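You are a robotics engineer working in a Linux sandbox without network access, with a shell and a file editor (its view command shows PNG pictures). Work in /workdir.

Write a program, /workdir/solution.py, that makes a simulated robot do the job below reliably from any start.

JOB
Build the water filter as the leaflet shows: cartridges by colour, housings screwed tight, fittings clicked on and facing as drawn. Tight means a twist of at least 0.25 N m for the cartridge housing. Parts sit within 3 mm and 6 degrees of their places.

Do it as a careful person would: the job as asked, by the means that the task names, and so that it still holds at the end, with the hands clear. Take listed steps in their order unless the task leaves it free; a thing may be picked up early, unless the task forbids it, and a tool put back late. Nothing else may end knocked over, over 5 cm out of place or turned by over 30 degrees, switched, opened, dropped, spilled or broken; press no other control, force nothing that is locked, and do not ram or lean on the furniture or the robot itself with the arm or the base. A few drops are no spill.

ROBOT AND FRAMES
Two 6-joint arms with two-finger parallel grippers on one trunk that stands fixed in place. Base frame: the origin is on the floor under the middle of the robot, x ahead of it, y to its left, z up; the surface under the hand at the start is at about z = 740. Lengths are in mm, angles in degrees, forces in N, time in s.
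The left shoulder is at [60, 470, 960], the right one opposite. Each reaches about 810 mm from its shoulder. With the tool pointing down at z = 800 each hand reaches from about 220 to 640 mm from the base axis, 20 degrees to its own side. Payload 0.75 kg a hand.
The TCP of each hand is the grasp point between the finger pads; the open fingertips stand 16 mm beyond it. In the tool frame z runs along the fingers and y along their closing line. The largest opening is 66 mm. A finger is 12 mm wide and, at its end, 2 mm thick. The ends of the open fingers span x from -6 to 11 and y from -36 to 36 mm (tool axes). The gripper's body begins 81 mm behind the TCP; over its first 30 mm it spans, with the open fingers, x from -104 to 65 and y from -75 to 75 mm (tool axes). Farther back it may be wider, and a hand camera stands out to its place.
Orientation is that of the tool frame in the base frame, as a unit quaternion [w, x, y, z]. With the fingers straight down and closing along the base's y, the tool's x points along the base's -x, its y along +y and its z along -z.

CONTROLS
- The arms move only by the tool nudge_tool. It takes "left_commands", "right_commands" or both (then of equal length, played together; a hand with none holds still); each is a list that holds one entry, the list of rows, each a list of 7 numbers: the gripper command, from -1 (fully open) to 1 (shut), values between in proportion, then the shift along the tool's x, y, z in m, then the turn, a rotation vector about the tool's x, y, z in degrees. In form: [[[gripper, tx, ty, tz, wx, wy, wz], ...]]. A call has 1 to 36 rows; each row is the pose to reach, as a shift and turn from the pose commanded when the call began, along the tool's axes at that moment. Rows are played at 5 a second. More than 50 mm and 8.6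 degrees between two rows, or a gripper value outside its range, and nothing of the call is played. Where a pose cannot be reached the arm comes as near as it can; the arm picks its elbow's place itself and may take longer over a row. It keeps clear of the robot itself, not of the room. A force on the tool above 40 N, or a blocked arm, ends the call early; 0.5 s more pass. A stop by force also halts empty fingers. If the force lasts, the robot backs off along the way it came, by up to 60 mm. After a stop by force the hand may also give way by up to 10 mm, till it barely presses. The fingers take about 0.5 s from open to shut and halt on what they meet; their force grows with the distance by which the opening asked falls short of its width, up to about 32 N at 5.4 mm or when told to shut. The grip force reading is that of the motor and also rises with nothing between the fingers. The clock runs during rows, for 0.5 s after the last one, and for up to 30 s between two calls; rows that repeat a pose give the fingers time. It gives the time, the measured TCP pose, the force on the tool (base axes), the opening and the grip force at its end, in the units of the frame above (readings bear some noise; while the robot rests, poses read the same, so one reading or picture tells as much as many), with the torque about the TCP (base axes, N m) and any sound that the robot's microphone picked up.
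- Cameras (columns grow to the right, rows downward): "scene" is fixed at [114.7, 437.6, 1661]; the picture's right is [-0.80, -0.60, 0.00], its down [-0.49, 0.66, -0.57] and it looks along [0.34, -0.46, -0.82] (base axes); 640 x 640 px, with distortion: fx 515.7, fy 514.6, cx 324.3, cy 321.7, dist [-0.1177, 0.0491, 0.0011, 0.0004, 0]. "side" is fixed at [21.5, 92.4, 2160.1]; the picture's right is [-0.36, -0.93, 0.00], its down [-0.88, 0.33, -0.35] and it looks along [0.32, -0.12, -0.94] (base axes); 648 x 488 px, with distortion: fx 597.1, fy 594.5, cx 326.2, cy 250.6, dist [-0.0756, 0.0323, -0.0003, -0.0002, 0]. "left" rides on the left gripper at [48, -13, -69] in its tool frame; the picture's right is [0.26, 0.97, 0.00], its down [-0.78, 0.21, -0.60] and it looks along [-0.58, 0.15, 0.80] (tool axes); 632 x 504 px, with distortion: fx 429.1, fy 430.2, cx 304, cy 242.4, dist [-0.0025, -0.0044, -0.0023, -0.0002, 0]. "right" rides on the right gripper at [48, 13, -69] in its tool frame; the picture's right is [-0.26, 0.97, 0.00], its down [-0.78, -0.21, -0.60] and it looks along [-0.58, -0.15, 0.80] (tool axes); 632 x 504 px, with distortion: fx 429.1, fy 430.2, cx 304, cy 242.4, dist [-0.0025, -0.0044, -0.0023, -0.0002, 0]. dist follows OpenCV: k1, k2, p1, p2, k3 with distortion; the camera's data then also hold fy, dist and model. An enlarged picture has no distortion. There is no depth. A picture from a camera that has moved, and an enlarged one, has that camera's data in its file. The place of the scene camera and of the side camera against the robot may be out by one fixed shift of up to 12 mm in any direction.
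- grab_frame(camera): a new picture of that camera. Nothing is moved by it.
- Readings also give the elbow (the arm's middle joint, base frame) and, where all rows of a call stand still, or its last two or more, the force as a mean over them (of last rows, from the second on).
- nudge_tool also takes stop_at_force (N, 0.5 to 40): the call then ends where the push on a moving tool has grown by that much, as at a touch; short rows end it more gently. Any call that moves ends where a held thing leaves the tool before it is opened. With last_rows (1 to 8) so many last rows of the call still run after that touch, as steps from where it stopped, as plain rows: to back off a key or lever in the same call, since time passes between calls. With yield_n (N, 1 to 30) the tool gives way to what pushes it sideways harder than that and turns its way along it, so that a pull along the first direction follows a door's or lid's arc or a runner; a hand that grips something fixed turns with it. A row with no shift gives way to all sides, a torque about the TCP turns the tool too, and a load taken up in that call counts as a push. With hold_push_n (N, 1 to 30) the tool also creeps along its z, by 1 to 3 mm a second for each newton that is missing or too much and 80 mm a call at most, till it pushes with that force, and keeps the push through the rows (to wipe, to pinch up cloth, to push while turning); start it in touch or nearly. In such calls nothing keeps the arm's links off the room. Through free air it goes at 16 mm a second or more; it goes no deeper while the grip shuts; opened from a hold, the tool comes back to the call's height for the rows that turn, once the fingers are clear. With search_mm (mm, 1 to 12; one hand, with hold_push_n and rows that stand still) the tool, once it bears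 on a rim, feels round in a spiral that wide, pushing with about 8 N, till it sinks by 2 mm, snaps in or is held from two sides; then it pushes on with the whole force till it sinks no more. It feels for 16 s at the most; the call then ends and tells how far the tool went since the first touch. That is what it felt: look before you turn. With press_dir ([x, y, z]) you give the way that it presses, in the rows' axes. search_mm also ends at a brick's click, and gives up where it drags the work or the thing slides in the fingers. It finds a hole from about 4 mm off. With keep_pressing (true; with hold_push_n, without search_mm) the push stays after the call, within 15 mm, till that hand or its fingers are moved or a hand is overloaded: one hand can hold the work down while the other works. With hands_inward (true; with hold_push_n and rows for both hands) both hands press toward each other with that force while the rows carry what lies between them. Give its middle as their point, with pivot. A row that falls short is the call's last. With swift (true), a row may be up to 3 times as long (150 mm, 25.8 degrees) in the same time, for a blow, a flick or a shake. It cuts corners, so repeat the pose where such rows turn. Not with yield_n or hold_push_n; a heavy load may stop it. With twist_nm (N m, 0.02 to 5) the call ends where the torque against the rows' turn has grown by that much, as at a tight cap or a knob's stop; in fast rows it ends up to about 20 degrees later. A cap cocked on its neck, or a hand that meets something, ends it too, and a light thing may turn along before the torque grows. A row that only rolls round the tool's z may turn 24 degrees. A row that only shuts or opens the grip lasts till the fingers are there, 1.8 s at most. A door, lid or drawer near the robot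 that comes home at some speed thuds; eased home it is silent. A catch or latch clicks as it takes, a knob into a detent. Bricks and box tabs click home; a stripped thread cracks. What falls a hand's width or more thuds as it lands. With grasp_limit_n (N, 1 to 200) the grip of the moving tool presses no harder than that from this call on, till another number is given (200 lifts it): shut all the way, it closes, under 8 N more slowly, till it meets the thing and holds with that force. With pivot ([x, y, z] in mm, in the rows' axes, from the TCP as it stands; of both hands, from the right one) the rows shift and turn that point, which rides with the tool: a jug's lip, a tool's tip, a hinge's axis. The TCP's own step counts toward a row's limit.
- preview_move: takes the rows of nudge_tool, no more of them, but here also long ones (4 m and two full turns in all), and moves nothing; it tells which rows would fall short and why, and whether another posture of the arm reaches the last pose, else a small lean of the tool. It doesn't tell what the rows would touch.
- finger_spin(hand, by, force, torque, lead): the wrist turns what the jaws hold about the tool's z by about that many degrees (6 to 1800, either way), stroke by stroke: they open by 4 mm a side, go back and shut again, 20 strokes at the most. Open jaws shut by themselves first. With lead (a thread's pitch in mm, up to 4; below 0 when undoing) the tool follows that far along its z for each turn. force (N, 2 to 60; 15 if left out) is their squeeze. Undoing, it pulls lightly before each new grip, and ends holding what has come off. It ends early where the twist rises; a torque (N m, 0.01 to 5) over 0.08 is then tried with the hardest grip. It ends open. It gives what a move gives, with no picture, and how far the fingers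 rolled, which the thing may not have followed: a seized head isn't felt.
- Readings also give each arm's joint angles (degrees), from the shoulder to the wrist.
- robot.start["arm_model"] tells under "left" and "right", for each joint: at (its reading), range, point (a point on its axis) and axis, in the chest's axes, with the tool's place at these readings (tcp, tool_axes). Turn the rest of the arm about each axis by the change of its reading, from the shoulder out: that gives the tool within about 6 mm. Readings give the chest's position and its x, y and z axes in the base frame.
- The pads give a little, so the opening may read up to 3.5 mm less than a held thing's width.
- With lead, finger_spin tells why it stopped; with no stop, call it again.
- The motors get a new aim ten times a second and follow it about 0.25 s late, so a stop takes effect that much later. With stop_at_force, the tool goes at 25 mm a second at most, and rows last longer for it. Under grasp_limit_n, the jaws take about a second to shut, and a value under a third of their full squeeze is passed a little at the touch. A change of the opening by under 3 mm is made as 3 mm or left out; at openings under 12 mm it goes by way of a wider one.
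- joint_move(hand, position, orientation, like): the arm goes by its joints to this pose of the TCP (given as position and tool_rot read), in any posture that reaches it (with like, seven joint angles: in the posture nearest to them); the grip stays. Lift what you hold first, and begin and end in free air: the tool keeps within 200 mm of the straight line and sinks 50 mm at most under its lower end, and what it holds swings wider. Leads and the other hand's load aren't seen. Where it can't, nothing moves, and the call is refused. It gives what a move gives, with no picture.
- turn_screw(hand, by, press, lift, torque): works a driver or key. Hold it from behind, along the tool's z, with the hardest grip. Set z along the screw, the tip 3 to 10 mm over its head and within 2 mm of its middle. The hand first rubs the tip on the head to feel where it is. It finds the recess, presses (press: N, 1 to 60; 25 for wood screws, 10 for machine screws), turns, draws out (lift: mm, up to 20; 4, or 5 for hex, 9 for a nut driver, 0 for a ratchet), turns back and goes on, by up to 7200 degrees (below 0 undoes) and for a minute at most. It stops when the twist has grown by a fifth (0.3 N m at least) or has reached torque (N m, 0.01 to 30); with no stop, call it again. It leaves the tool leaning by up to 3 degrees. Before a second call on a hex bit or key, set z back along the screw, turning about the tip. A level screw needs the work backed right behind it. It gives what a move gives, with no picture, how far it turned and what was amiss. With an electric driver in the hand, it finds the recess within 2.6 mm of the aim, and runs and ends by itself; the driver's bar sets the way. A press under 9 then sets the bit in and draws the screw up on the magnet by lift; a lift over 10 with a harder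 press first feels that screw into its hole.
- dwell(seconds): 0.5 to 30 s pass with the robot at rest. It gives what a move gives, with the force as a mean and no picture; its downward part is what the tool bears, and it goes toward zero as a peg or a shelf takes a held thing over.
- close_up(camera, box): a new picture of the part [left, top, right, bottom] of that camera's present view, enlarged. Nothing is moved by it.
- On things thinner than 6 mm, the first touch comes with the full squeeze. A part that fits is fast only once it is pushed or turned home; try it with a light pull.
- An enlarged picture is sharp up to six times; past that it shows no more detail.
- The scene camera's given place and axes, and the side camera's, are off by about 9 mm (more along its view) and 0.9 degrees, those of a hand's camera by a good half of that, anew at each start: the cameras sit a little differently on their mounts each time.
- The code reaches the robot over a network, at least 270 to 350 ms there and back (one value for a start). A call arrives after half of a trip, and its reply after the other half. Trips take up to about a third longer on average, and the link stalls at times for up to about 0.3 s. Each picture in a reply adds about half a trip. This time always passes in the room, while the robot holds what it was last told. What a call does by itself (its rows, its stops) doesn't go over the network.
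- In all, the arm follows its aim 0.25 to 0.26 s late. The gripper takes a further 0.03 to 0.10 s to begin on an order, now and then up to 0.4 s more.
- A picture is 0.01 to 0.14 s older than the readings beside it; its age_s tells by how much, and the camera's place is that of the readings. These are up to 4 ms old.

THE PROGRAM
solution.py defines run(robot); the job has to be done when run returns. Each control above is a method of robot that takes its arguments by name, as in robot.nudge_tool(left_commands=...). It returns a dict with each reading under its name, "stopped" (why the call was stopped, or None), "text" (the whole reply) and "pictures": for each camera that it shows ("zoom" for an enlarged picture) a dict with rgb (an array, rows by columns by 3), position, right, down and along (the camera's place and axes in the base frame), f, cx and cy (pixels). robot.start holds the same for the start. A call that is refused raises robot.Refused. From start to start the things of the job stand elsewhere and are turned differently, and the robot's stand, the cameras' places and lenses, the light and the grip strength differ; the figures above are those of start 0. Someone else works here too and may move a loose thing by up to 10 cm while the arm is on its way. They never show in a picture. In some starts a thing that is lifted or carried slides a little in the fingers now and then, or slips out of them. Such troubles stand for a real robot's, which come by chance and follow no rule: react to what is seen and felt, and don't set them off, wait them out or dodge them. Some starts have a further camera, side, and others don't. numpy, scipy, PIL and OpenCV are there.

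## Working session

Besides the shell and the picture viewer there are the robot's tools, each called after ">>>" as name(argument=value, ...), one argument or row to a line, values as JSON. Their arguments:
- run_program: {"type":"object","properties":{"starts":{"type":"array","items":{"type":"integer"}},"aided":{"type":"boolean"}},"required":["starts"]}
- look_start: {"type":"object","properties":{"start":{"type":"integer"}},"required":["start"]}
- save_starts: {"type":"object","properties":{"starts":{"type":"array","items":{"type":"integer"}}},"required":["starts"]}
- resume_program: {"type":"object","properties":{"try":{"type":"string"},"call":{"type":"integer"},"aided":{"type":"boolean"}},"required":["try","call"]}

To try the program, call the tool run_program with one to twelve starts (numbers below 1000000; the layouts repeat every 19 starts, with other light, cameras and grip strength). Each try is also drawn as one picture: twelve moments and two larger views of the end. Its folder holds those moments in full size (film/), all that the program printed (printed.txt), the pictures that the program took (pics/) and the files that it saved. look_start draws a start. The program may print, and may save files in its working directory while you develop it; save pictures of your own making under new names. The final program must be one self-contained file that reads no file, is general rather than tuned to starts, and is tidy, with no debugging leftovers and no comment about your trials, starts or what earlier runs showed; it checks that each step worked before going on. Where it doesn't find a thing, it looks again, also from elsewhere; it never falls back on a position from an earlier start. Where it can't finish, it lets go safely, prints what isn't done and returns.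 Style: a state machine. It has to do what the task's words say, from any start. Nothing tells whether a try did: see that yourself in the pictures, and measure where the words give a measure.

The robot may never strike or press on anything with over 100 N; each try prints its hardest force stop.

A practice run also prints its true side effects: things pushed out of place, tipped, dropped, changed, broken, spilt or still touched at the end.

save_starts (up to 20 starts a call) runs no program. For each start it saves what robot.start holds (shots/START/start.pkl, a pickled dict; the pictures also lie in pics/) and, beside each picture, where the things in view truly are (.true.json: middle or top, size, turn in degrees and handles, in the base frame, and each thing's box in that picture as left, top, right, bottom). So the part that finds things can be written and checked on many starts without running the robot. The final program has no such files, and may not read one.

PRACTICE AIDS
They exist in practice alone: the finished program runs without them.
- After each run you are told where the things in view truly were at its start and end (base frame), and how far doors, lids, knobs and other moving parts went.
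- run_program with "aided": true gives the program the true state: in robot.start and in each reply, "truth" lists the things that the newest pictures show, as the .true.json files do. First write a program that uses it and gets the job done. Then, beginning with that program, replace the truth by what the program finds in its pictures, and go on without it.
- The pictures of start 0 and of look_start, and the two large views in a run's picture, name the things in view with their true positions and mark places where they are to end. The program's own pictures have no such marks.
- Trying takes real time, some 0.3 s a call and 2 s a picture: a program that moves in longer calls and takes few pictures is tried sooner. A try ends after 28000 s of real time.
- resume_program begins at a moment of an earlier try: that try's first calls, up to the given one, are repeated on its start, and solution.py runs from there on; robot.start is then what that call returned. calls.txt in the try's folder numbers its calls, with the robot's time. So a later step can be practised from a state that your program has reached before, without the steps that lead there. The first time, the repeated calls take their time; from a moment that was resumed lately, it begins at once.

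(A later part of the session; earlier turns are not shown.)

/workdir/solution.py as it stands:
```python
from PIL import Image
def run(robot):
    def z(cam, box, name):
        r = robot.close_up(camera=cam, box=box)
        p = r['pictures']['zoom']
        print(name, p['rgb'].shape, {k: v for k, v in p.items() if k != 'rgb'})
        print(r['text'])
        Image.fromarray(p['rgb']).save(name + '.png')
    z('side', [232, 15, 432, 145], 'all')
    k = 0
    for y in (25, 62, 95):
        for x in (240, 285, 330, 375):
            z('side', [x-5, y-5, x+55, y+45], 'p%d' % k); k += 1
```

View /workdir/v/a.png

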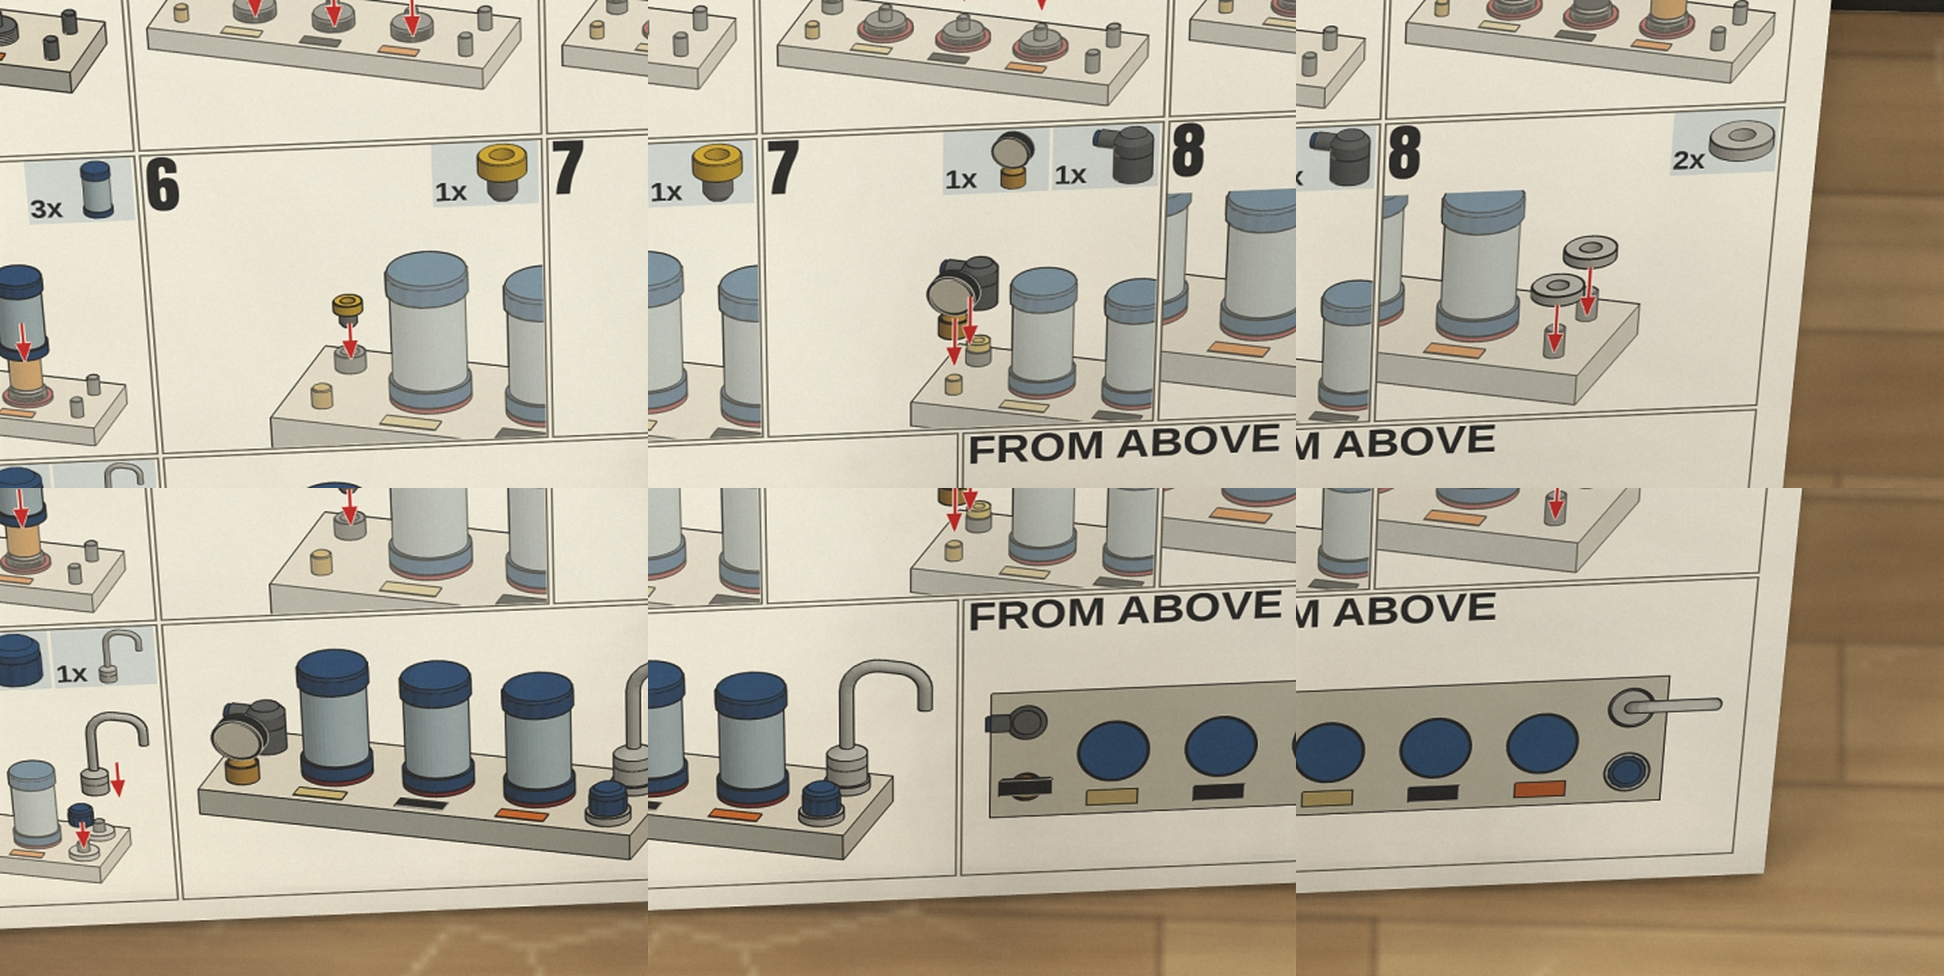

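View /workdir/v/side8.png

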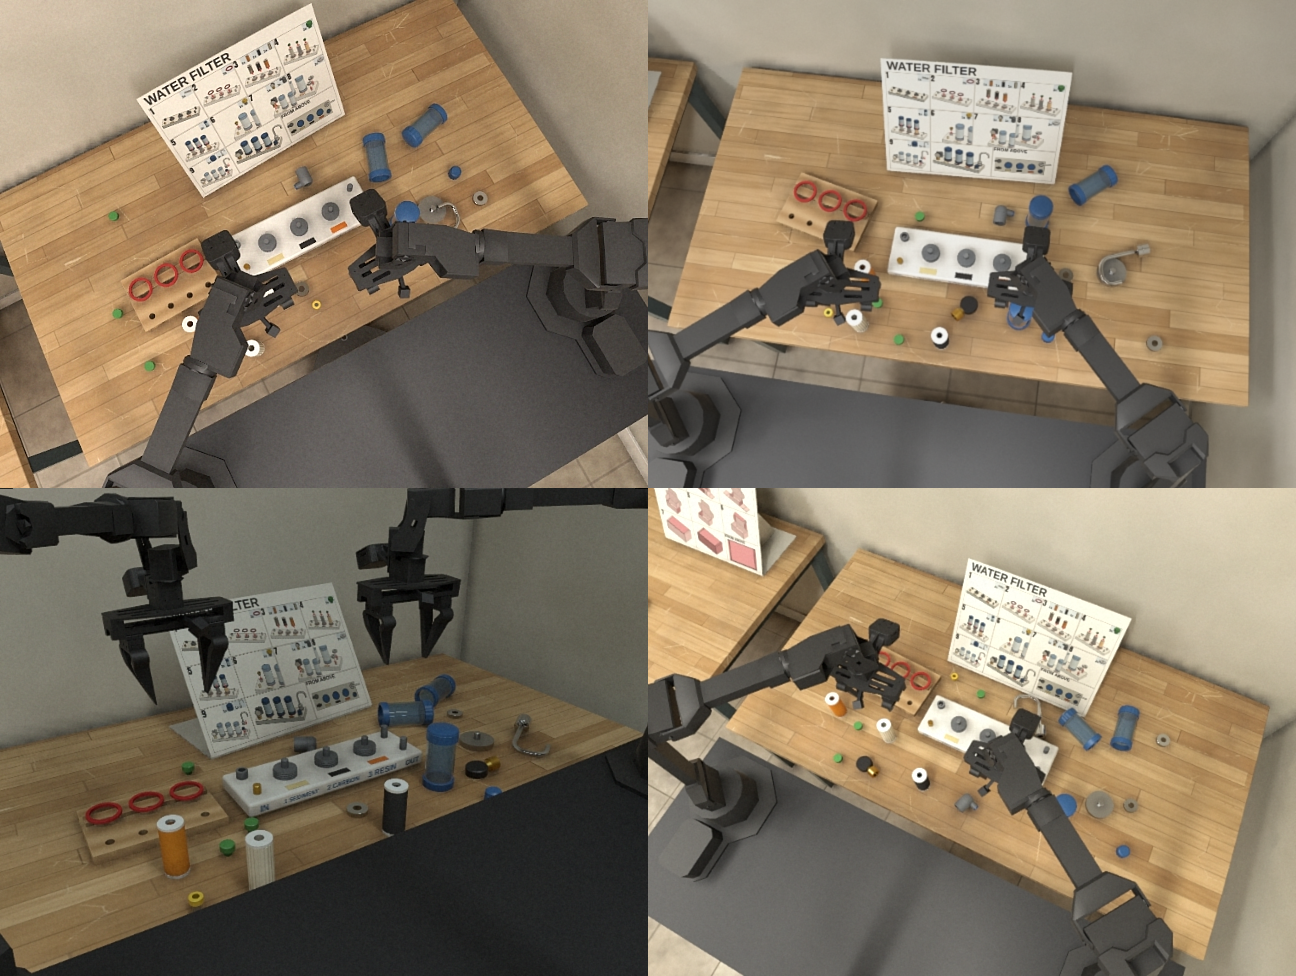

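View /workdir/v/side12.png

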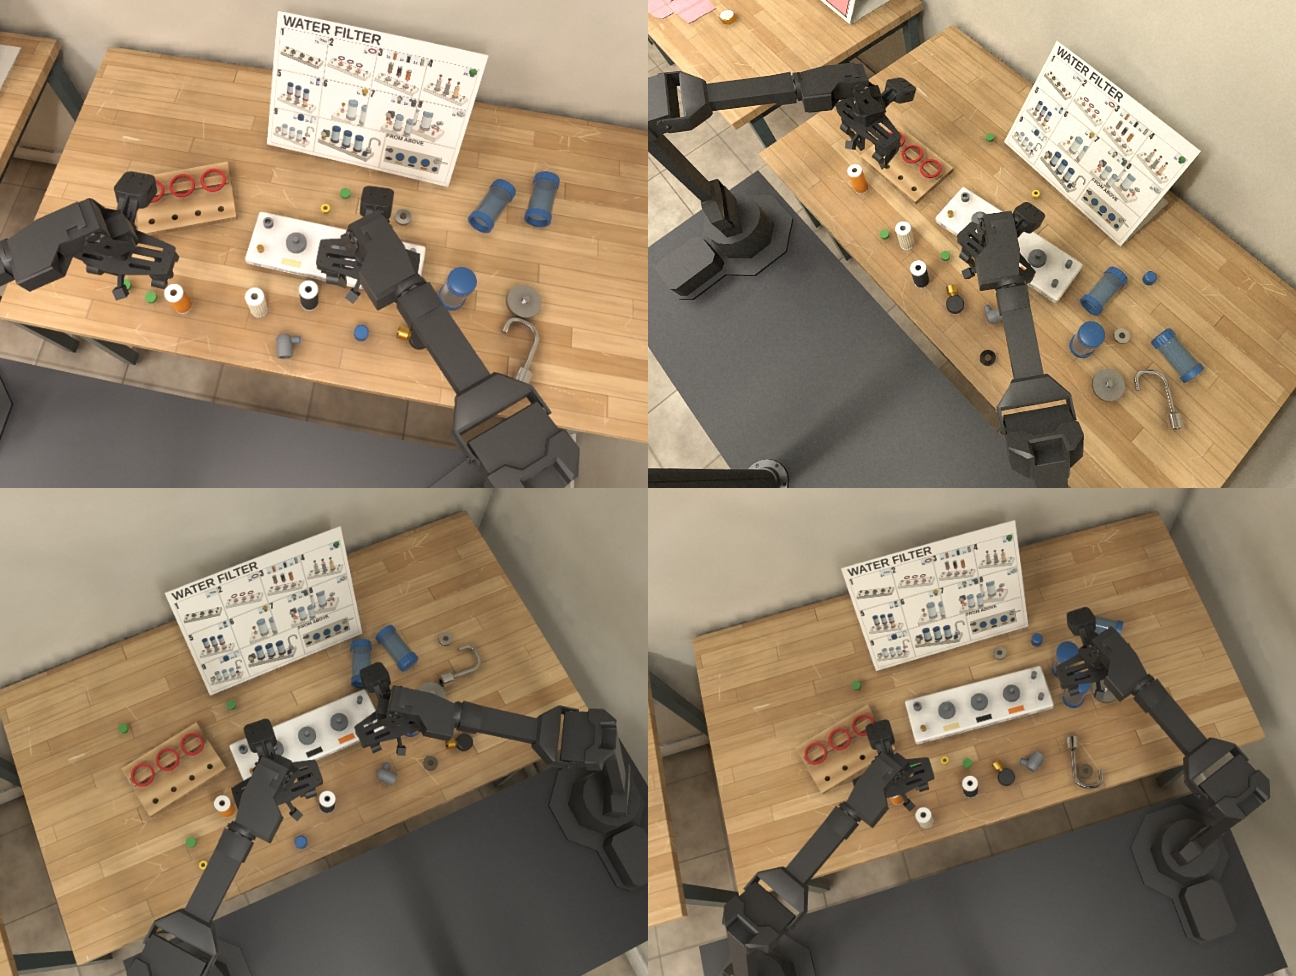

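View /workdir/v/side16.png

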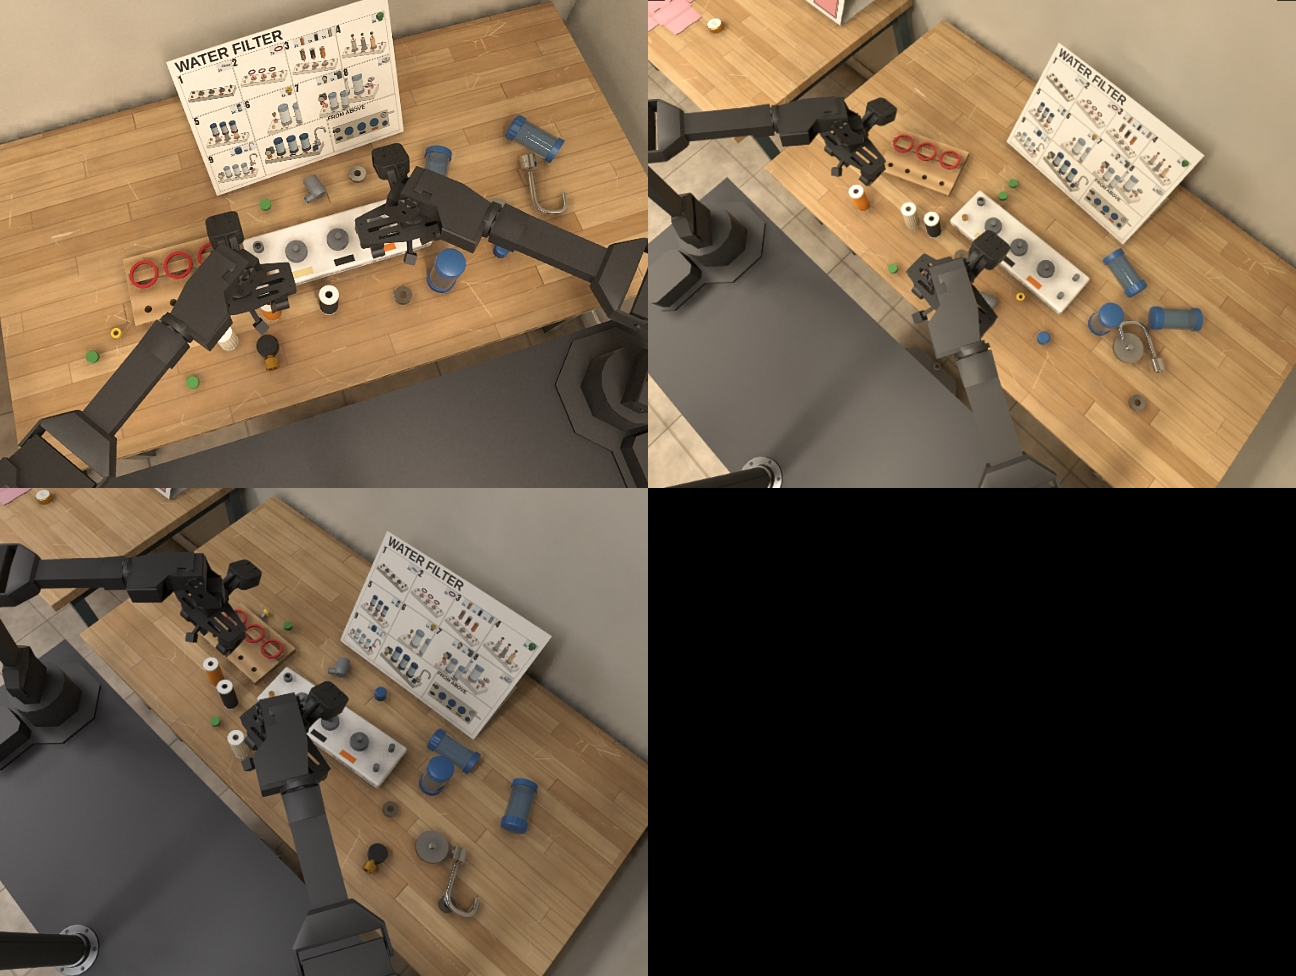

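```bash
cd /workdir; python3 - <<'EOF'
import json,glob,pickle,numpy as np
for s in range(19):
    d={}
    for f in glob.glob(f'shots/{s}/pics/*.true.json'):
        for t in json.load(open(f))['things']:
            d[(t['name'],tuple(t['centre']))]=t
    st=pickle.load(open(f'shots/{s}/start.pkl','rb'))
    o=f'{s}: '
    for k in sorted(d): 
        t=d[k]; n=t['name']
        c=[int(x) for x in t['centre']]
        if 'base' in n: o+=f"BASE{c} {t['yaw']:.0f} "
        if 'cartridge housing' in n: o+=f"H{c[:2]}t{t['tilt']} "
        if 'strainer' in n: o+=f"S{c[:2]}t{t['tilt']} "
        elif t['tilt'] and 'housing' not in n: o+=f"!!{n} {t['tilt']} "
    print(o,len(d),list(st['pictures']), st['pictures']['scene']['position'], st['chest position'])
EOF
```

```text
0: H[444, -333]t90 H[559, -374]t0 H[573, -541]t90 S[632, 155]t72 BASE[476, -105, 770] -91  16 ['scene', 'right', 'left', 'side'] [ 114.7  437.6 1661. ] [0.0, 0.2, 959.8]
1: H[502, -347]t0 H[603, -371]t90 H[655, -497]t90 S[307, 203]t0 BASE[475, -112, 770] -86  16 ['scene', 'right', 'left', 'side'] [ 709.4  392.7 1692.8] [0.1, 0.1, 959.8]
2: H[501, -232]t90 H[603, -257]t90 H[653, -423]t90 S[415, 306]t0 BASE[540, 0, 770] -90  16 ['scene', 'right', 'left', 'side'] [ 261.6  801.8 1498.1] [-0.0, 0.0, 960.0]
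3: H[520, -209]t90 H[671, -147]t90 H[675, -308]t90 S[417, 451]t0 BASE[540, 50, 770] -90  16 ['scene', 'right', 'left', 'side'] [ 597.3  816.7 1573.9] [-0.1, -0.1, 959.9]
4: H[463, -435]t0 H[648, -446]t90 H[668, -546]t90 S[637, 21]t0 BASE[490, -200, 770] -90  16 ['scene', 'right', 'left', 'side'] [ 583.4  423.1 1624.1] [-0.0, 0.2, 959.9]
5: H[597, -429]t0 H[662, -533]t90 H[691, -410]t0 S[426, -97]t0 BASE[583, -161, 770] 90  16 ['scene', 'right', 'left', 'side'] [ 662.8  444.3 1695.1] [-0.0, -0.1, 959.9]
6: H[473, -345]t0 H[595, -316]t0 H[629, -432]t90 S[289, 6]t0 BASE[484, -99, 770] -90  16 ['scene', 'right', 'left', 'side'] [ 718.6  446.4 1633.9] [-0.1, -0.2, 960.0]
7: H[445, -448]t90 H[470, -647]t90 H[668, -453]t90 S[391, -18]t0 BASE[490, -200, 770] -90  16 ['scene', 'right', 'left', 'side'] [ 627.2  556.6 1431.8] [0.1, -0.0, 959.9]
8: H[390, -226]t0 H[564, -252]t90 H[583, -399]t90 S[308, 48]t0 BASE[490, 0, 770] -90  16 ['scene', 'right', 'left', 'side'] [ 651.   811.1 1483.6] [0.0, 0.0, 959.9]
9: H[398, -189]t0 H[641, -205]t0 H[749, -331]t90 S[347, 249]t0 BASE[517, -49, 770] -91  16 ['scene', 'right', 'left', 'side'] [ 850.9  663.5 1923.6] [-0.1, -0.0, 960.1]
10: H[362, -256]t0 H[590, -364]t90 H[655, -506]t90 S[282, 226]t0 BASE[490, -100, 770] -90  16 ['scene', 'right', 'left', 'side'] [ 592.3  667.7 1386.9] [0.0, -0.0, 960.0]
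11: H[387, -243]t0 H[619, -208]t90 H[676, -318]t90 S[622, 164]t0 BASE[490, 0, 770] -90  16 ['scene', 'right', 'left', 'side'] [ 711.6  782.6 1954.2] [0.1, 0.0, 959.9]
12: H[483, -388]t0 H[697, -450]t90 H[735, -556]t90 S[626, -98]t0 BASE[525, -140, 770] -92  16 ['scene', 'right', 'left', 'side'] [ 647.9  836.  1854. ] [0.1, -0.2, 959.9]
13: H[453, -228]t0 H[581, -179]t90 H[582, -389]t90 S[659, 113]t0 BASE[509, 66, 770] -81  16 ['scene', 'right', 'left', 'side'] [ 772.   467.5 1702.6] [-0.1, 0.0, 959.9]
14: H[420, -195]t0 H[612, -251]t90 H[613, -151]t90 S[307, 388]t0 BASE[490, 50, 770] -90  16 ['scene', 'right', 'left', 'side'] [ 207.7  775.  1477.8] [-0.1, 0.1, 960.0]
15: H[511, -394]t0 H[595, -394]t0 H[672, -521]t90 S[444, -31]t0 BASE[560, -156, 770] -92  16 ['scene', 'right', 'left', 'side'] [ -18.3  331.9 1690.8] [-0.1, -0.0, 959.9]
16: H[362, -273]t0 H[566, -333]t90 H[588, -565]t90 S[439, 356]t0 BASE[490, -100, 770] -90  16 ['scene', 'right', 'left', 'side'] [ 716.8  736.  1422.8] [-0.0, 0.1, 960.1]
17: H[530, -315]t0 H[651, -439]t90 H[664, -285]t90 S[451, -132]t0 BASE[540, -50, 770] -90  16 ['scene', 'right', 'left', 'side'] [ 197.5  459.8 1715.4] [-0.0, -0.1, 959.9]
18: H[538, -260]t0 H[621, -435]t90 H[624, -247]t90 S[599, 357]t72 BASE[481, 4, 770] -84  16 ['scene', 'right', 'left', 'side'] [ 601.4  752.  1405.9] [0.1, 0.0, 960.0]
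```

```bash
cd /workdir; mkdir -p dev; cat > dev/kin0.py <<'EOF'
import numpy as np, time, pickle, cv2
from scipy.spatial.transform import Rotation as Rot
def quat_to_R(q): return Rot.from_quat([q[1],q[2],q[3],q[0]]).as_matrix()
def R_to_quat(R):
    x,y,z,w=Rot.from_matrix(R).as_quat(); return [float(w),float(x),float(y),float(z)]
def rv(v): return Rot.from_rotvec(np.radians(v)).as_matrix()
DOWN=np.diag([-1.,1,-1])
def tool(yaw=0,pitch=0,roll=0): return rv([0,0,yaw])@rv([0,-pitch,0])@DOWN@rv([0,0,roll])
LOG=[]
def keep(tag,r):
    LOG.append((tag,{k:v for k,v in r.items()}))
def dump():
    for t,r in LOG:
        for c,p in r.get('pictures',{}).items():
            p['rgb']=np.asarray(p['rgb'])
    pickle.dump(LOG,open('log.pkl','wb'))
EOF
cat > dev/e1.py <<'EOF'
def run(robot):
    import os
    t=time.time()
    r=robot.joint_move(hand='left',position=[330,480,1000],orientation=R_to_quat(tool(0)))
    print(time.time()-t, r['text'], list(r), list(r['pictures'])); t=time.time()
    r=robot.joint_move(hand='right',position=[300,-600,1000],orientation=R_to_quat(tool(0)))
    r=robot.nudge_tool(right_commands=[[[-1,0,0,-0.01,0,0,0]]])
    print(time.time()-t, r['text'], list(r), list(r['pictures'])); t=time.time()
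    r=robot.preview_move(right_commands=[[[-1,-0.5,0,-0.01,0,0,0]]])
    print(time.time()-t, r['text'], list(r)); t=time.time()
    r=robot.grab_frame(camera='scene'); keep('scene',r)
    print(time.time()-t, r['text'], list(r)); t=time.time()
    r=robot.grab_frame(camera='side'); keep('side',r)
    print(time.time()-t); t=time.time()
    for cam in ('scene','side'):
        p=robot.start['pictures'][cam]
        for P in ([475,-20,770],[475,-200,770],[540,250,760],[600,-380,770],[460,-540,750],[300,-110,750],[350,130,780],[600,-40,750],[330,-200,750]):
            d=np.array(P)-p['position']; z=d@p['along']
            u=p['cx']+p['f']*(d@p['right'])/z; v=p['cy']+p['f']*(d@p['down'])/z
            h=110*p['f']/z
            r=robot.close_up(camera=cam,box=[int(u-h),int(v-h*(1 if cam=='scene' else .75)),int(u+h),int(v+h*(1 if cam=='scene' else .75))]); keep(cam+'z',r)
    print(time.time()-t); t=time.time()
    dump()
EOF
cat dev/kin0.py dev/e1.py > solution.py
```

```text
(no output)
```

>>> run_program(
  starts=[1],
)

```text
start 1: the program ran to its end; ended at 15 s after 24 calls; force stops 0; side effects: none; picture: runs/003_start1/film.png
truly, at the start (base frame, mm): water filter base middle [475.0, -112.0, 770.0], turned -86.0 degrees; housing seal middle [562.0, 333.0, 766.0], turned -103.0 degrees; sediment cartridge middle [334.0, 100.0, 782.0], turned 41.0 degrees; cartridge plug middle [616.0, 71.0, 750.0], turned 173.0 degrees; housing seal middle [547.0, 267.0, 766.0], turned -103.0 degrees; carbon cartridge middle [278.0, 32.0, 782.0], turned -9.0 degrees; cartridge plug middle [395.0, 271.0, 750.0], turned 67.0 degrees; housing seal middle [531.0, 201.0, 766.0], turned -103.0 degrees; resin cartridge middle [367.0, 174.0, 782.0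], turned -112.0 degrees; cartridge plug middle [351.0, -23.0, 750.0], turned -143.0 degrees; inlet strainer middle [307.0, 203.0, 751.0], turned -156.0 degrees; chrome collar middle [320.0, -436.0, 744.0], turned 66.0 degrees; chrome collar middle [290.0, -268.0, 744.0], turned -60.0 degrees; cartridge housing middle [603.0, -371.0, 768.0], turned -92.0 degrees; cartridge housing middle [655.0, -497.0, 768.0], turned -160.0 degrees; cartridge housing middle [502.0, -347.0, 796.0], turned -96.0 degrees
truly, at the end (base frame, mm): water filter base middle [475.0, -112.0, 770.0], turned -86.0 degrees; housing seal middle [562.0, 333.0, 766.0], turned -103.0 degrees; sediment cartridge middle [334.0, 100.0, 782.0], turned 41.0 degrees; cartridge plug middle [616.0, 71.0, 750.0], turned 173.0 degrees; housing seal middle [547.0, 267.0, 766.0], turned -103.0 degrees; carbon cartridge middle [278.0, 32.0, 782.0], turned -9.0 degrees; cartridge plug middle [395.0, 271.0, 750.0], turned 67.0 degrees; housing seal middle [531.0, 201.0, 766.0], turned -103.0 degrees; resin cartridge middle [367.0, 174.0, 782.0], turned -112.0 degrees; cartridge plug middle [351.0, -23.0, 750.0], turned -143.0 degrees; inlet strainer middle [307.0, 203.0, 751.0], turned -156.0 degrees; chrome collar middle [320.0, -436.0, 744.0], turned 66.0 degrees; chrome collar middle [290.0, -268.0, 744.0], turned -60.0 degrees; cartridge housing middle [603.0, -371.0, 768.0], turned -92.0 degrees; cartridge housing middle [655.0, -497.0, 768.0], turned -160.0 degrees; cartridge housing middle [502.0, -347.0, 796.0], turned -96.0 degrees
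ue: [-0.04, 0.17, 0.04]
left_grip_width: 65.9
left_grip_force: 0.1
left_joint angles: [-2.0, -14.0, 0.0, 117.8, 0.1, 77.7, -2.0]
left_elbow: [44.9, 469.0, 1265.1]
right_position: [372.1, -190.2, 995.4]
right_tool_rot: [-0.004, -0.001, 1.0, -0.004]
right_contact_force: [-0.8, -0.9, -0.2]
right_ft_torque: [0.06, -0.02, 0.0]
right_grip_width: 65.9
right_grip_force: 0.1
right_joint angles: [41.9, 12.9, 0.0, 85.5, 0.0, 82.4, 41.7]
right_elbow: [153.0, -387.1, 1238.9]
chest position: [0.1, 0.1, 959.8]
chest axes: [[1.0, 0.0001, 0.0], [-0.0001, 1.0, 0.0], [0.0, 0.0, 1.0]] ['stopped', 'text', 'time', 'left_position', 'left_tool_rot', 'left_contact_force', 'left_ft_torque', 'left_grip_width', 'left_grip_force', 'left_joint angles', 'left_elbow', 'right_position', 'right_tool_rot', 'right_contact_force', 'right_ft_torque', 'right_grip_width', 'right_grip_force', 'right_joint angles', 'right_elbow', 'chest position', 'chest axes', 'pictures'] []
1.3288724422454834 time: 5.5
left_position: [330.2, 479.3, 993.8]
left_tool_rot: [-0.013, -0.001, 1.0, -0.002]
left_contact_force: [6.2, 0.3, 0.5]
left_ft_torque: [-0.04, 0.17, -0.01]
left_grip_width: 65.9
left_grip_force: 0.0
left_joint angles: [-2.1, -14.1, 0.0, 118.0, 0.1, 77.6, -2.1]
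left_elbow: [43.9, 469.1, 1264.9]
right_position: [298.4, -598.3, 997.9]
right_tool_rot: [-0.015, 0.0, 1.0, 0.008]
right_contact_force: [0.1, 0.6, -4.6]
right_ft_torque: [-0.07, -0.08, 0.0]
right_grip_width: 65.9
right_grip_force: 0.0
right_joint angles: [-28.3, -14.0, 0.0, 117.0, 0.0, 78.9, -28.3]
right_elbow: [47.0, -463.0, 1266.0]
right joints allow a turn about the tool's z of: [200.0, -140.0]
chest position: [0.1, 0.1, 959.8]
chest axes: [[1.0, 0.0, 0.0], [0.0, 1.0, 0.0], [0.0, 0.0, 1.0]] ['stopped', 'text', 'time', 'left_position', 'left_tool_rot', 'left_contact_force', 'left_ft_torque', 'left_grip_width', 'left_grip_force', 'left_joint angles', 'left_elbow', 'right_position', 'right_tool_rot', 'right_contact_force', 'right_ft_torque', 'right_grip_width', 'right_grip_force', 'right_joint angles', 'right_elbow', "right joints allow a turn about the tool's z of", 'chest position', 'chest axes', 'pictures'] []
0.5013837814331055 right hand would fall short: row 1 (row 1: the arm is stretched; short by 205.0 mm and 0.0 degrees; no clear posture reaches the last pose from here) ['stopped', 'text', 'right hand would fall short', 'pictures']
0.8425209522247314 taken ['stopped', 'text', 'taken', 'pictures']
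0.709113359451294
11.967791318893433
```

```bash
cd /workdir; ls runs; cat runs/003*/printed.txt | head -c 3500
```

```text
002_start1
003_start1
0.7303481101989746 time: 2.1
left_position: [331.0, 478.7, 994.3]
left_tool_rot: [-0.013, 0.0, 1.0, -0.002]
left_contact_force: [6.5, -0.1, 1.7]
left_ft_torque: [-0.04, 0.17, 0.04]
left_grip_width: 65.9
left_grip_force: 0.1
left_joint angles: [-2.0, -14.0, 0.0, 117.8, 0.1, 77.7, -2.0]
left_elbow: [44.9, 469.0, 1265.1]
right_position: [372.1, -190.2, 995.4]
right_tool_rot: [-0.004, -0.001, 1.0, -0.004]
right_contact_force: [-0.8, -0.9, -0.2]
right_ft_torque: [0.06, -0.02, 0.0]
right_grip_width: 65.9
right_grip_force: 0.1
right_joint angles: [41.9, 12.9, 0.0, 85.5, 0.0, 82.4, 41.7]
right_elbow: [153.0, -387.1, 1238.9]
chest position: [0.1, 0.1, 959.8]
chest axes: [[1.0, 0.0001, 0.0], [-0.0001, 1.0, 0.0], [0.0, 0.0, 1.0]] ['stopped', 'text', 'time', 'left_position', 'left_tool_rot', 'left_contact_force', 'left_ft_torque', 'left_grip_width', 'left_grip_force', 'left_joint angles', 'left_elbow', 'right_position', 'right_tool_rot', 'right_contact_force', 'right_ft_torque', 'right_grip_width', 'right_grip_force', 'right_joint angles', 'right_elbow', 'chest position', 'chest axes', 'pictures'] []
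1.3288724422454834 time: 5.5
left_position: [330.2, 479.3, 993.8]
left_tool_rot: [-0.013, -0.001, 1.0, -0.002]
left_contact_force: [6.2, 0.3, 0.5]
left_ft_torque: [-0.04, 0.17, -0.01]
left_grip_width: 65.9
left_grip_force: 0.0
left_joint angles: [-2.1, -14.1, 0.0, 118.0, 0.1, 77.6, -2.1]
left_elbow: [43.9, 469.1, 1264.9]
right_position: [298.4, -598.3, 997.9]
right_tool_rot: [-0.015, 0.0, 1.0, 0.008]
right_contact_force: [0.1, 0.6, -4.6]
right_ft_torque: [-0.07, -0.08, 0.0]
right_grip_width: 65.9
right_grip_force: 0.0
right_joint angles: [-28.3, -14.0, 0.0, 117.0, 0.0, 78.9, -28.3]
right_elbow: [47.0, -463.0, 1266.0]
right joints allow a turn about the tool's z of: [200.0, -140.0]
chest position: [0.1, 0.1, 959.8]
chest axes: [[1.0, 0.0, 0.0], [0.0, 1.0, 0.0], [0.0, 0.0, 1.0]] ['stopped', 'text', 'time', 'left_position', 'left_tool_rot', 'left_contact_force', 'left_ft_torque', 'left_grip_width', 'left_grip_force', 'left_joint angles', 'left_elbow', 'right_position', 'right_tool_rot', 'right_contact_force', 'right_ft_torque', 'right_grip_width', 'right_grip_force', 'right_joint angles', 'right_elbow', "right joints allow a turn about the tool's z of", 'chest position', 'chest axes', 'pictures'] []
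0.5013837814331055 right hand would fall short: row 1 (row 1: the arm is stretched; short by 205.0 mm and 0.0 degrees; no clear posture reaches the last pose from here) ['stopped', 'text', 'right hand would fall short', 'pictures']
0.8425209522247314 taken ['stopped', 'text', 'taken', 'pictures']
0.709113359451294
11.967791318893433
```

```bash
cd /workdir; cat > dev/mont.py <<'EOF'
import sys, cv2, numpy as np, pickle
def mont(ims, out, cols=3, w=None):
    if w: ims=[cv2.resize(i,(w,int(i.shape[0]*w/i.shape[1])),interpolation=cv2.INTER_AREA) for i in ims]
    H=max(i.shape[0] for i in ims); W=max(i.shape[1] for i in ims)
    rows=(len(ims)+cols-1)//cols
    M=np.zeros((rows*H,cols*W,3),np.uint8)
    for k,i in enumerate(ims):
        if i.ndim==2: i=np.dstack([i]*3)
        M[k//cols*H:k//cols*H+i.shape[0],k%cols*W:k%cols*W+i.shape[1]]=i
    cv2.imwrite(out,M[...,::-1])
if __name__=='__main__':
    out,cols,w=sys.argv[1],int(sys.argv[2]),int(sys.argv[3])
    ims=[]
    for f in sys.argv[4:]:
        i=np.ascontiguousarray(cv2.imread(f)[...,::-1]); cv2.putText(i,f.split('/')[-1][:-4],(4,20),0,0.7,(255,0,255),2); ims.append(i)
    mont(ims,out,cols,w)
EOF
python3 - <<'EOF'
import sys; sys.path.insert(0,'dev')
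from mont import *
L=pickle.load(open('runs/003_start1/log.pkl','rb'))
mont([list(r['pictures'].values())[0]['rgb'] for t,r in L if t=='scenez'],'v/a.png',3,520)
EOF
```

```text
(no output)
```

View /workdir/v/a.png

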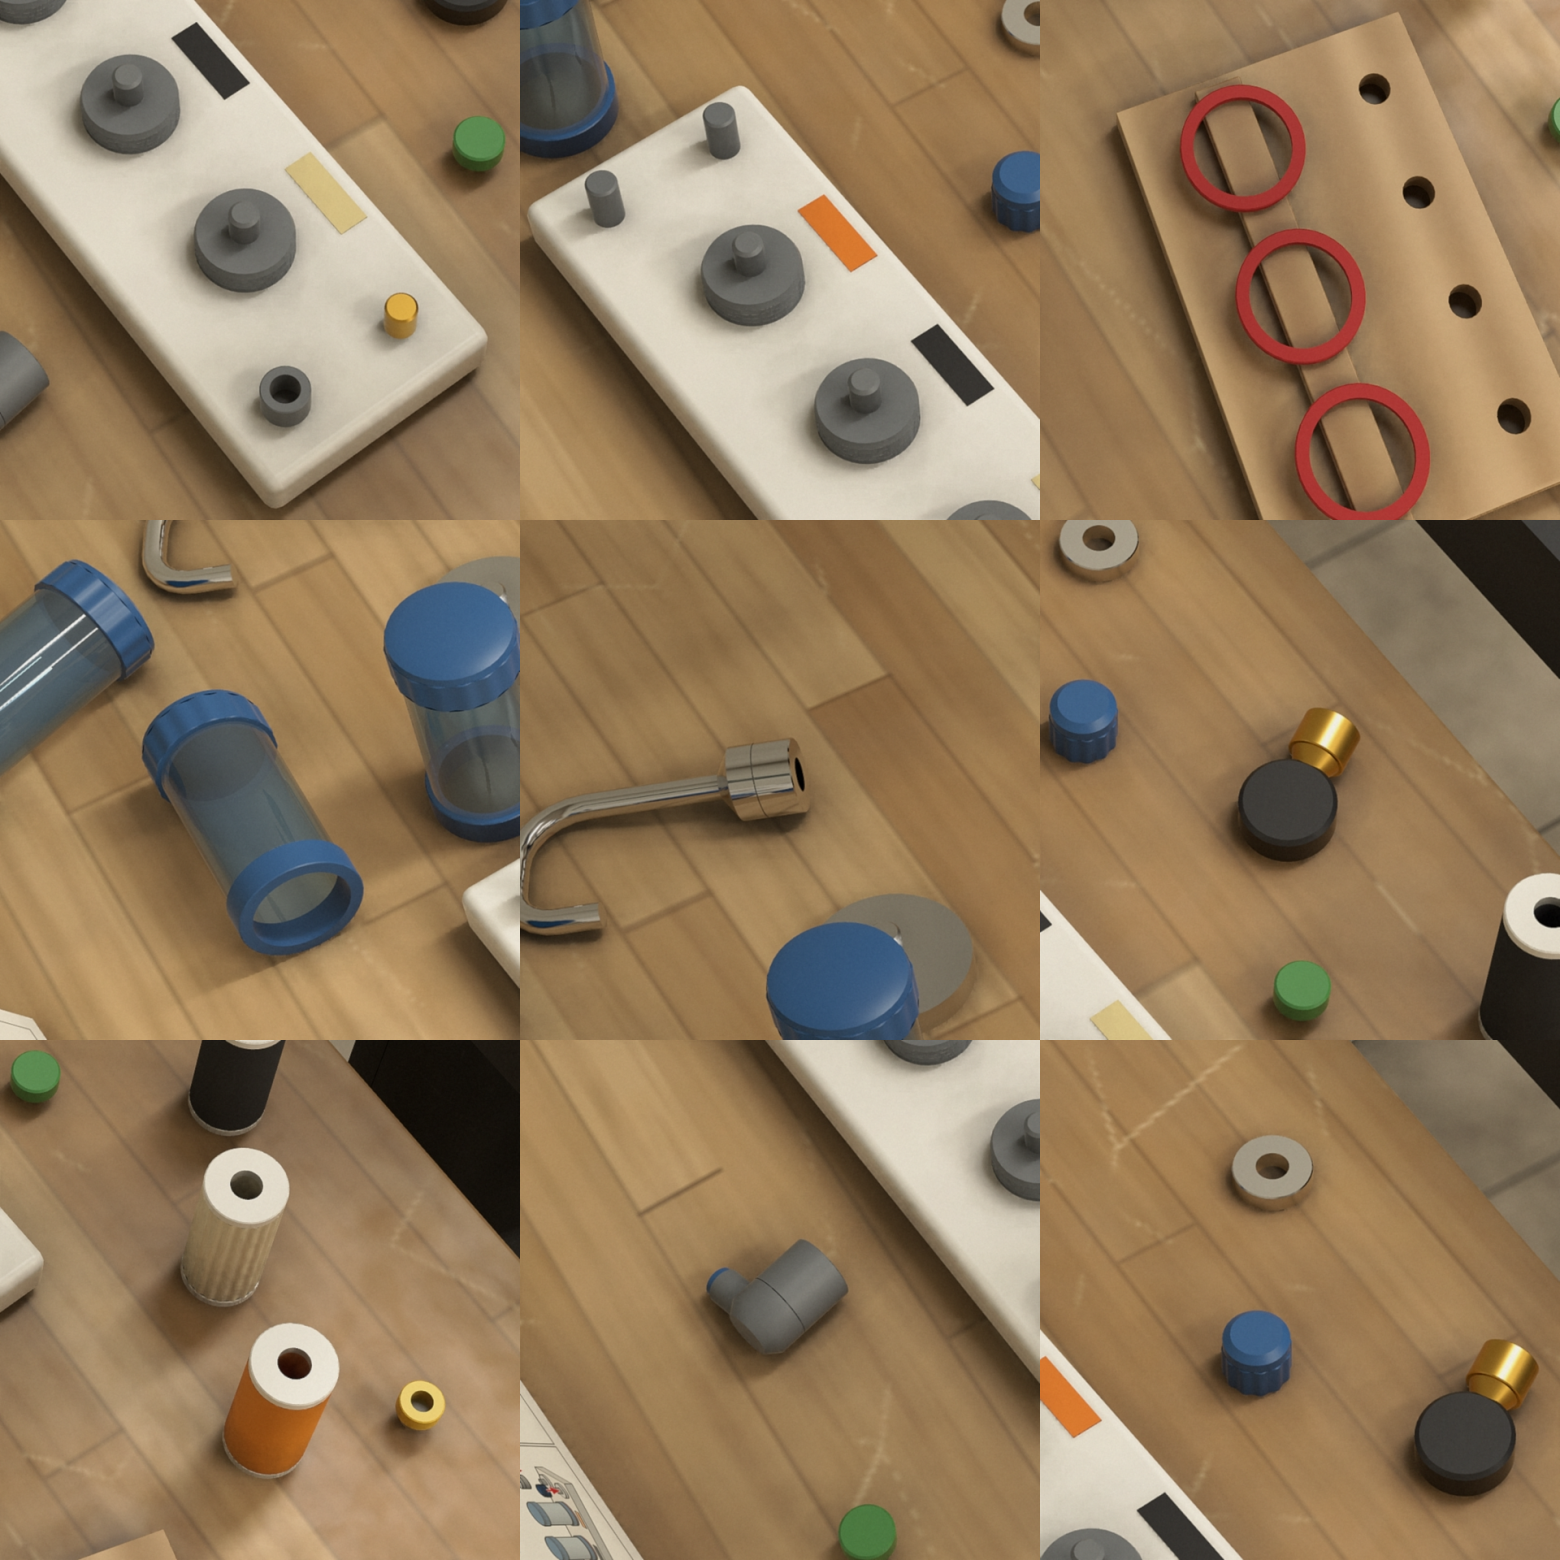

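```bash
cd /workdir; cat >> dev/kin0.py <<'EOF'
SH={'left':np.array([60.,470,960]),'right':np.array([60.,-470,960])}
SG={'left':-1,'right':1}
L1=np.hypot(300,60); A1=np.degrees(np.arctan2(60,300)); L2=300.; L3=200.
R0=np.array([[0,0,1],[0,1,0],[-1,0,0.]])
LIM=np.array([[-175,175],[-104,70],[2,178],[-175,175],[-105,126],[-175,175.]])
def fk(h,q):
    s=SG[h]; Rz=rv([0,0,s*q[0]])
    e=SH[h]+Rz@rv([0,q[1]+A1,0])@[0,0,L1]
    Rf=Rz@rv([0,q[1]+q[2]-90,0]); w=e+Rf@[L2,0,0]
    R=Rf@rv([s*q[3],0,0])@rv([0,q[4],0])@rv([s*q[5],0,0])@R0
    return w+R[:,2]*L3,R
def ik(h,p,R):
    s=SG[h]; w=np.asarray(p)-R[:,2]*L3-SH[h]; d=np.linalg.norm(w)
    if d>L1+L2-1: return None
    a=np.degrees(np.arctan2(w[1],w[0])); r=np.hypot(w[0],w[1])
    up=np.degrees(np.arctan2(r,w[2])-np.arccos((L1**2+d*d-L2**2)/(2*L1*d)))
    q2=up-A1; er,ez=L1*np.sin(np.radians(up)),L1*np.cos(np.radians(up))
    pit=np.degrees(np.arctan2(ez-w[2],r-er)); q3=pit+90-q2
    M=(rv([0,0,a])@rv([0,pit,0])).T@R@R0.T
    q5=np.degrees(np.arccos(np.clip(M[0,0],-1,1))); q4=np.degrees(np.arctan2(M[1,0],-M[2,0])); q6=np.degrees(np.arctan2(M[0,1],M[0,2]))
    q=np.array([s*a,q2,q3,s*q4,q5,s*q6])
    if (q<LIM[:,0]).any() or (q>LIM[:,1]).any(): return None
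    return q
def q7(q): return [float(x) for x in (q[0],q[1],0,q[2],q[3],q[4],q[5])]
def q6(r,h): return np.delete(np.array(r[h+'_joint angles']),2)
CAMP={'left':np.array([48,-13,-69.]),'right':np.array([48,13,-69.])}
CAMA={'left':np.array([-.58,.15,.8]),'right':np.array([-.58,-.15,.8])}
def jm(robot,h,p,R):
    q=ik(h,p,R)
    if q is None: return None
    try: return robot.joint_move(hand=h,position=[float(x) for x in p],orientation=R_to_quat(R),like=q7(q))
    except robot.Refused as e:
        print('refused',e); return None
EOF
cat > dev/e2.py <<'EOF'
def run(robot):
    rng=np.random.default_rng(3)
    B=[t for t in robot.start['truth'] if 'base' in t['name']][0]
    c=np.array(B['centre']); Rb=rv([0,0,B['yaw']])
    jm(robot,'left',[330,480,1000],tool(0)); jm(robot,'right',[300,-600,1000],tool(0))
    for h in ('right','left'):
        n=0
        jm(robot,h,[400,-SG[h]*200,980],tool(0))
        while n<22:
            tg=c+Rb@[rng.uniform(-120,120),0,0]
            R=rv([0,0,rng.uniform(-70,70)])@rv([rng.uniform(-30,30),rng.uniform(-40,20),0])@DOWN
            cam=tg-R@(CAMA[h]+[-0.12,0,0])*rng.uniform(230,300); p=cam-R@CAMP[h]
            if p[2]<900 or p[0]>560 or (R@[-104,0,-81]+p)[0]>620 or ik(h,p,R) is None: continue
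            r=jm(robot,h,p,R)
            if r is None: continue
            r=robot.dwell(seconds=0.5)
            g=robot.grab_frame(camera=h); r['pictures']=g['pictures']; r['cmd']=(p,R); keep(h,r); n+=1
        jm(robot,h,[330,-SG[h]*500,1000],tool(0))
    LOG.append(('truth',{'truth':robot.start['truth']}))
    dump()
EOF
cat dev/kin0.py dev/e2.py > solution.py; python3 - <<'EOF'
exec(open('dev/kin0.py').read())
L=pickle.load(open('shots/0/start.pkl','rb'))
for h in SH:
    print(fk(h,q6(L,h))[0],L[h+'_position'],ik(h,np.array(L[h+'_position']),quat_to_R(L[h+'_tool_rot'])),q6(L,h))
EOF
```

```text
[398.81297597 125.22141081 961.06567122] [398.6, 125.5, 961.5] [ 4.55262345e+01  2.66597450e+01  7.09448918e+01 -7.63326536e-02
  8.31251778e+01  4.53066714e+01] [45.5 26.8 70.8  0.  83.2 45.3]
[ 368.94207114 -196.67114437  989.00451371] [369.0, -196.7, 989.3] [41.54771014 11.60279238 88.47821185 -0.11720919 80.48018647 41.45306981] [41.5 11.7 88.4  0.  80.6 41.3]
```

>>> run_program(
  starts=[1],
  aided=true,
)

```text
start 1: the program ran to its end; ended at 169 s after 138 calls; force stops 0; side effects: none; picture: runs/004_start1/film.png
truly, at the start (base frame, mm): water filter base middle [475.0, -112.0, 770.0], turned -86.0 degrees; housing seal middle [562.0, 333.0, 766.0], turned -103.0 degrees; sediment cartridge middle [334.0, 100.0, 782.0], turned 41.0 degrees; cartridge plug middle [616.0, 71.0, 750.0], turned 173.0 degrees; housing seal middle [547.0, 267.0, 766.0], turned -103.0 degrees; carbon cartridge middle [278.0, 32.0, 782.0], turned -9.0 degrees; cartridge plug middle [395.0, 271.0, 750.0], turned 67.0 degrees; housing seal middle [531.0, 201.0, 766.0], turned -103.0 degrees; resin cartridge middle [367.0, 174.0, 782.0], turned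 -112.0 degrees; cartridge plug middle [351.0, -23.0, 750.0], turned -143.0 degrees; inlet strainer middle [307.0, 203.0, 751.0], turned -156.0 degrees; chrome collar middle [320.0, -436.0, 744.0], turned 66.0 degrees; chrome collar middle [290.0, -268.0, 744.0], turned -60.0 degrees; cartridge housing middle [603.0, -371.0, 768.0], turned -92.0 degrees; cartridge housing middle [655.0, -497.0, 768.0], turned -160.0 degrees; cartridge housing middle [502.0, -347.0, 796.0], turned -96.0 degrees
truly, at the end (base frame, mm): water filter base middle [475.0, -112.0, 770.0], turned -86.0 degrees; housing seal middle [562.0, 333.0, 766.0], turned -103.0 degrees; sediment cartridge middle [334.0, 100.0, 782.0], turned 41.0 degrees; cartridge plug middle [616.0, 71.0, 750.0], turned 173.0 degrees; housing seal middle [547.0, 267.0, 766.0], turned -103.0 degrees; carbon cartridge middle [278.0, 32.0, 782.0], turned -9.0 degrees; cartridge plug middle [395.0, 271.0, 750.0], turned 67.0 degrees; housing seal middle [531.0, 201.0, 766.0], turned -103.0 degrees; resin cartridge middle [367.0, 174.0, 782.0], turned -112.0 degrees; cartridge plug middle [351.0, -23.0, 750.0], turned -143.0 degrees; inlet strainer middle [307.0, 203.0, 751.0], turned -156.0 degrees; chrome collar middle [320.0, -436.0, 744.0], turned 66.0 degrees; chrome collar middle [290.0, -268.0, 744.0], turned -60.0 degrees; cartridge housing middle [603.0, -371.0, 768.0], turned -92.0 degrees; cartridge housing middle [655.0, -497.0, 768.0], turned -160.0 degrees; cartridge housing middle [502.0, -347.0, 796.0], turned -96.0 degrees
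```

```bash
cd /workdir; python3 - <<'EOF'
import sys; sys.path.insert(0,'dev')
from mont import *
L=pickle.load(open('runs/004_start1/log.pkl','rb'))
mont([list(r['pictures'].values())[0]['rgb'] for t,r in L[:-1][::5]],'v/a.png',3,500)
EOF
```

```text
(no output)
```

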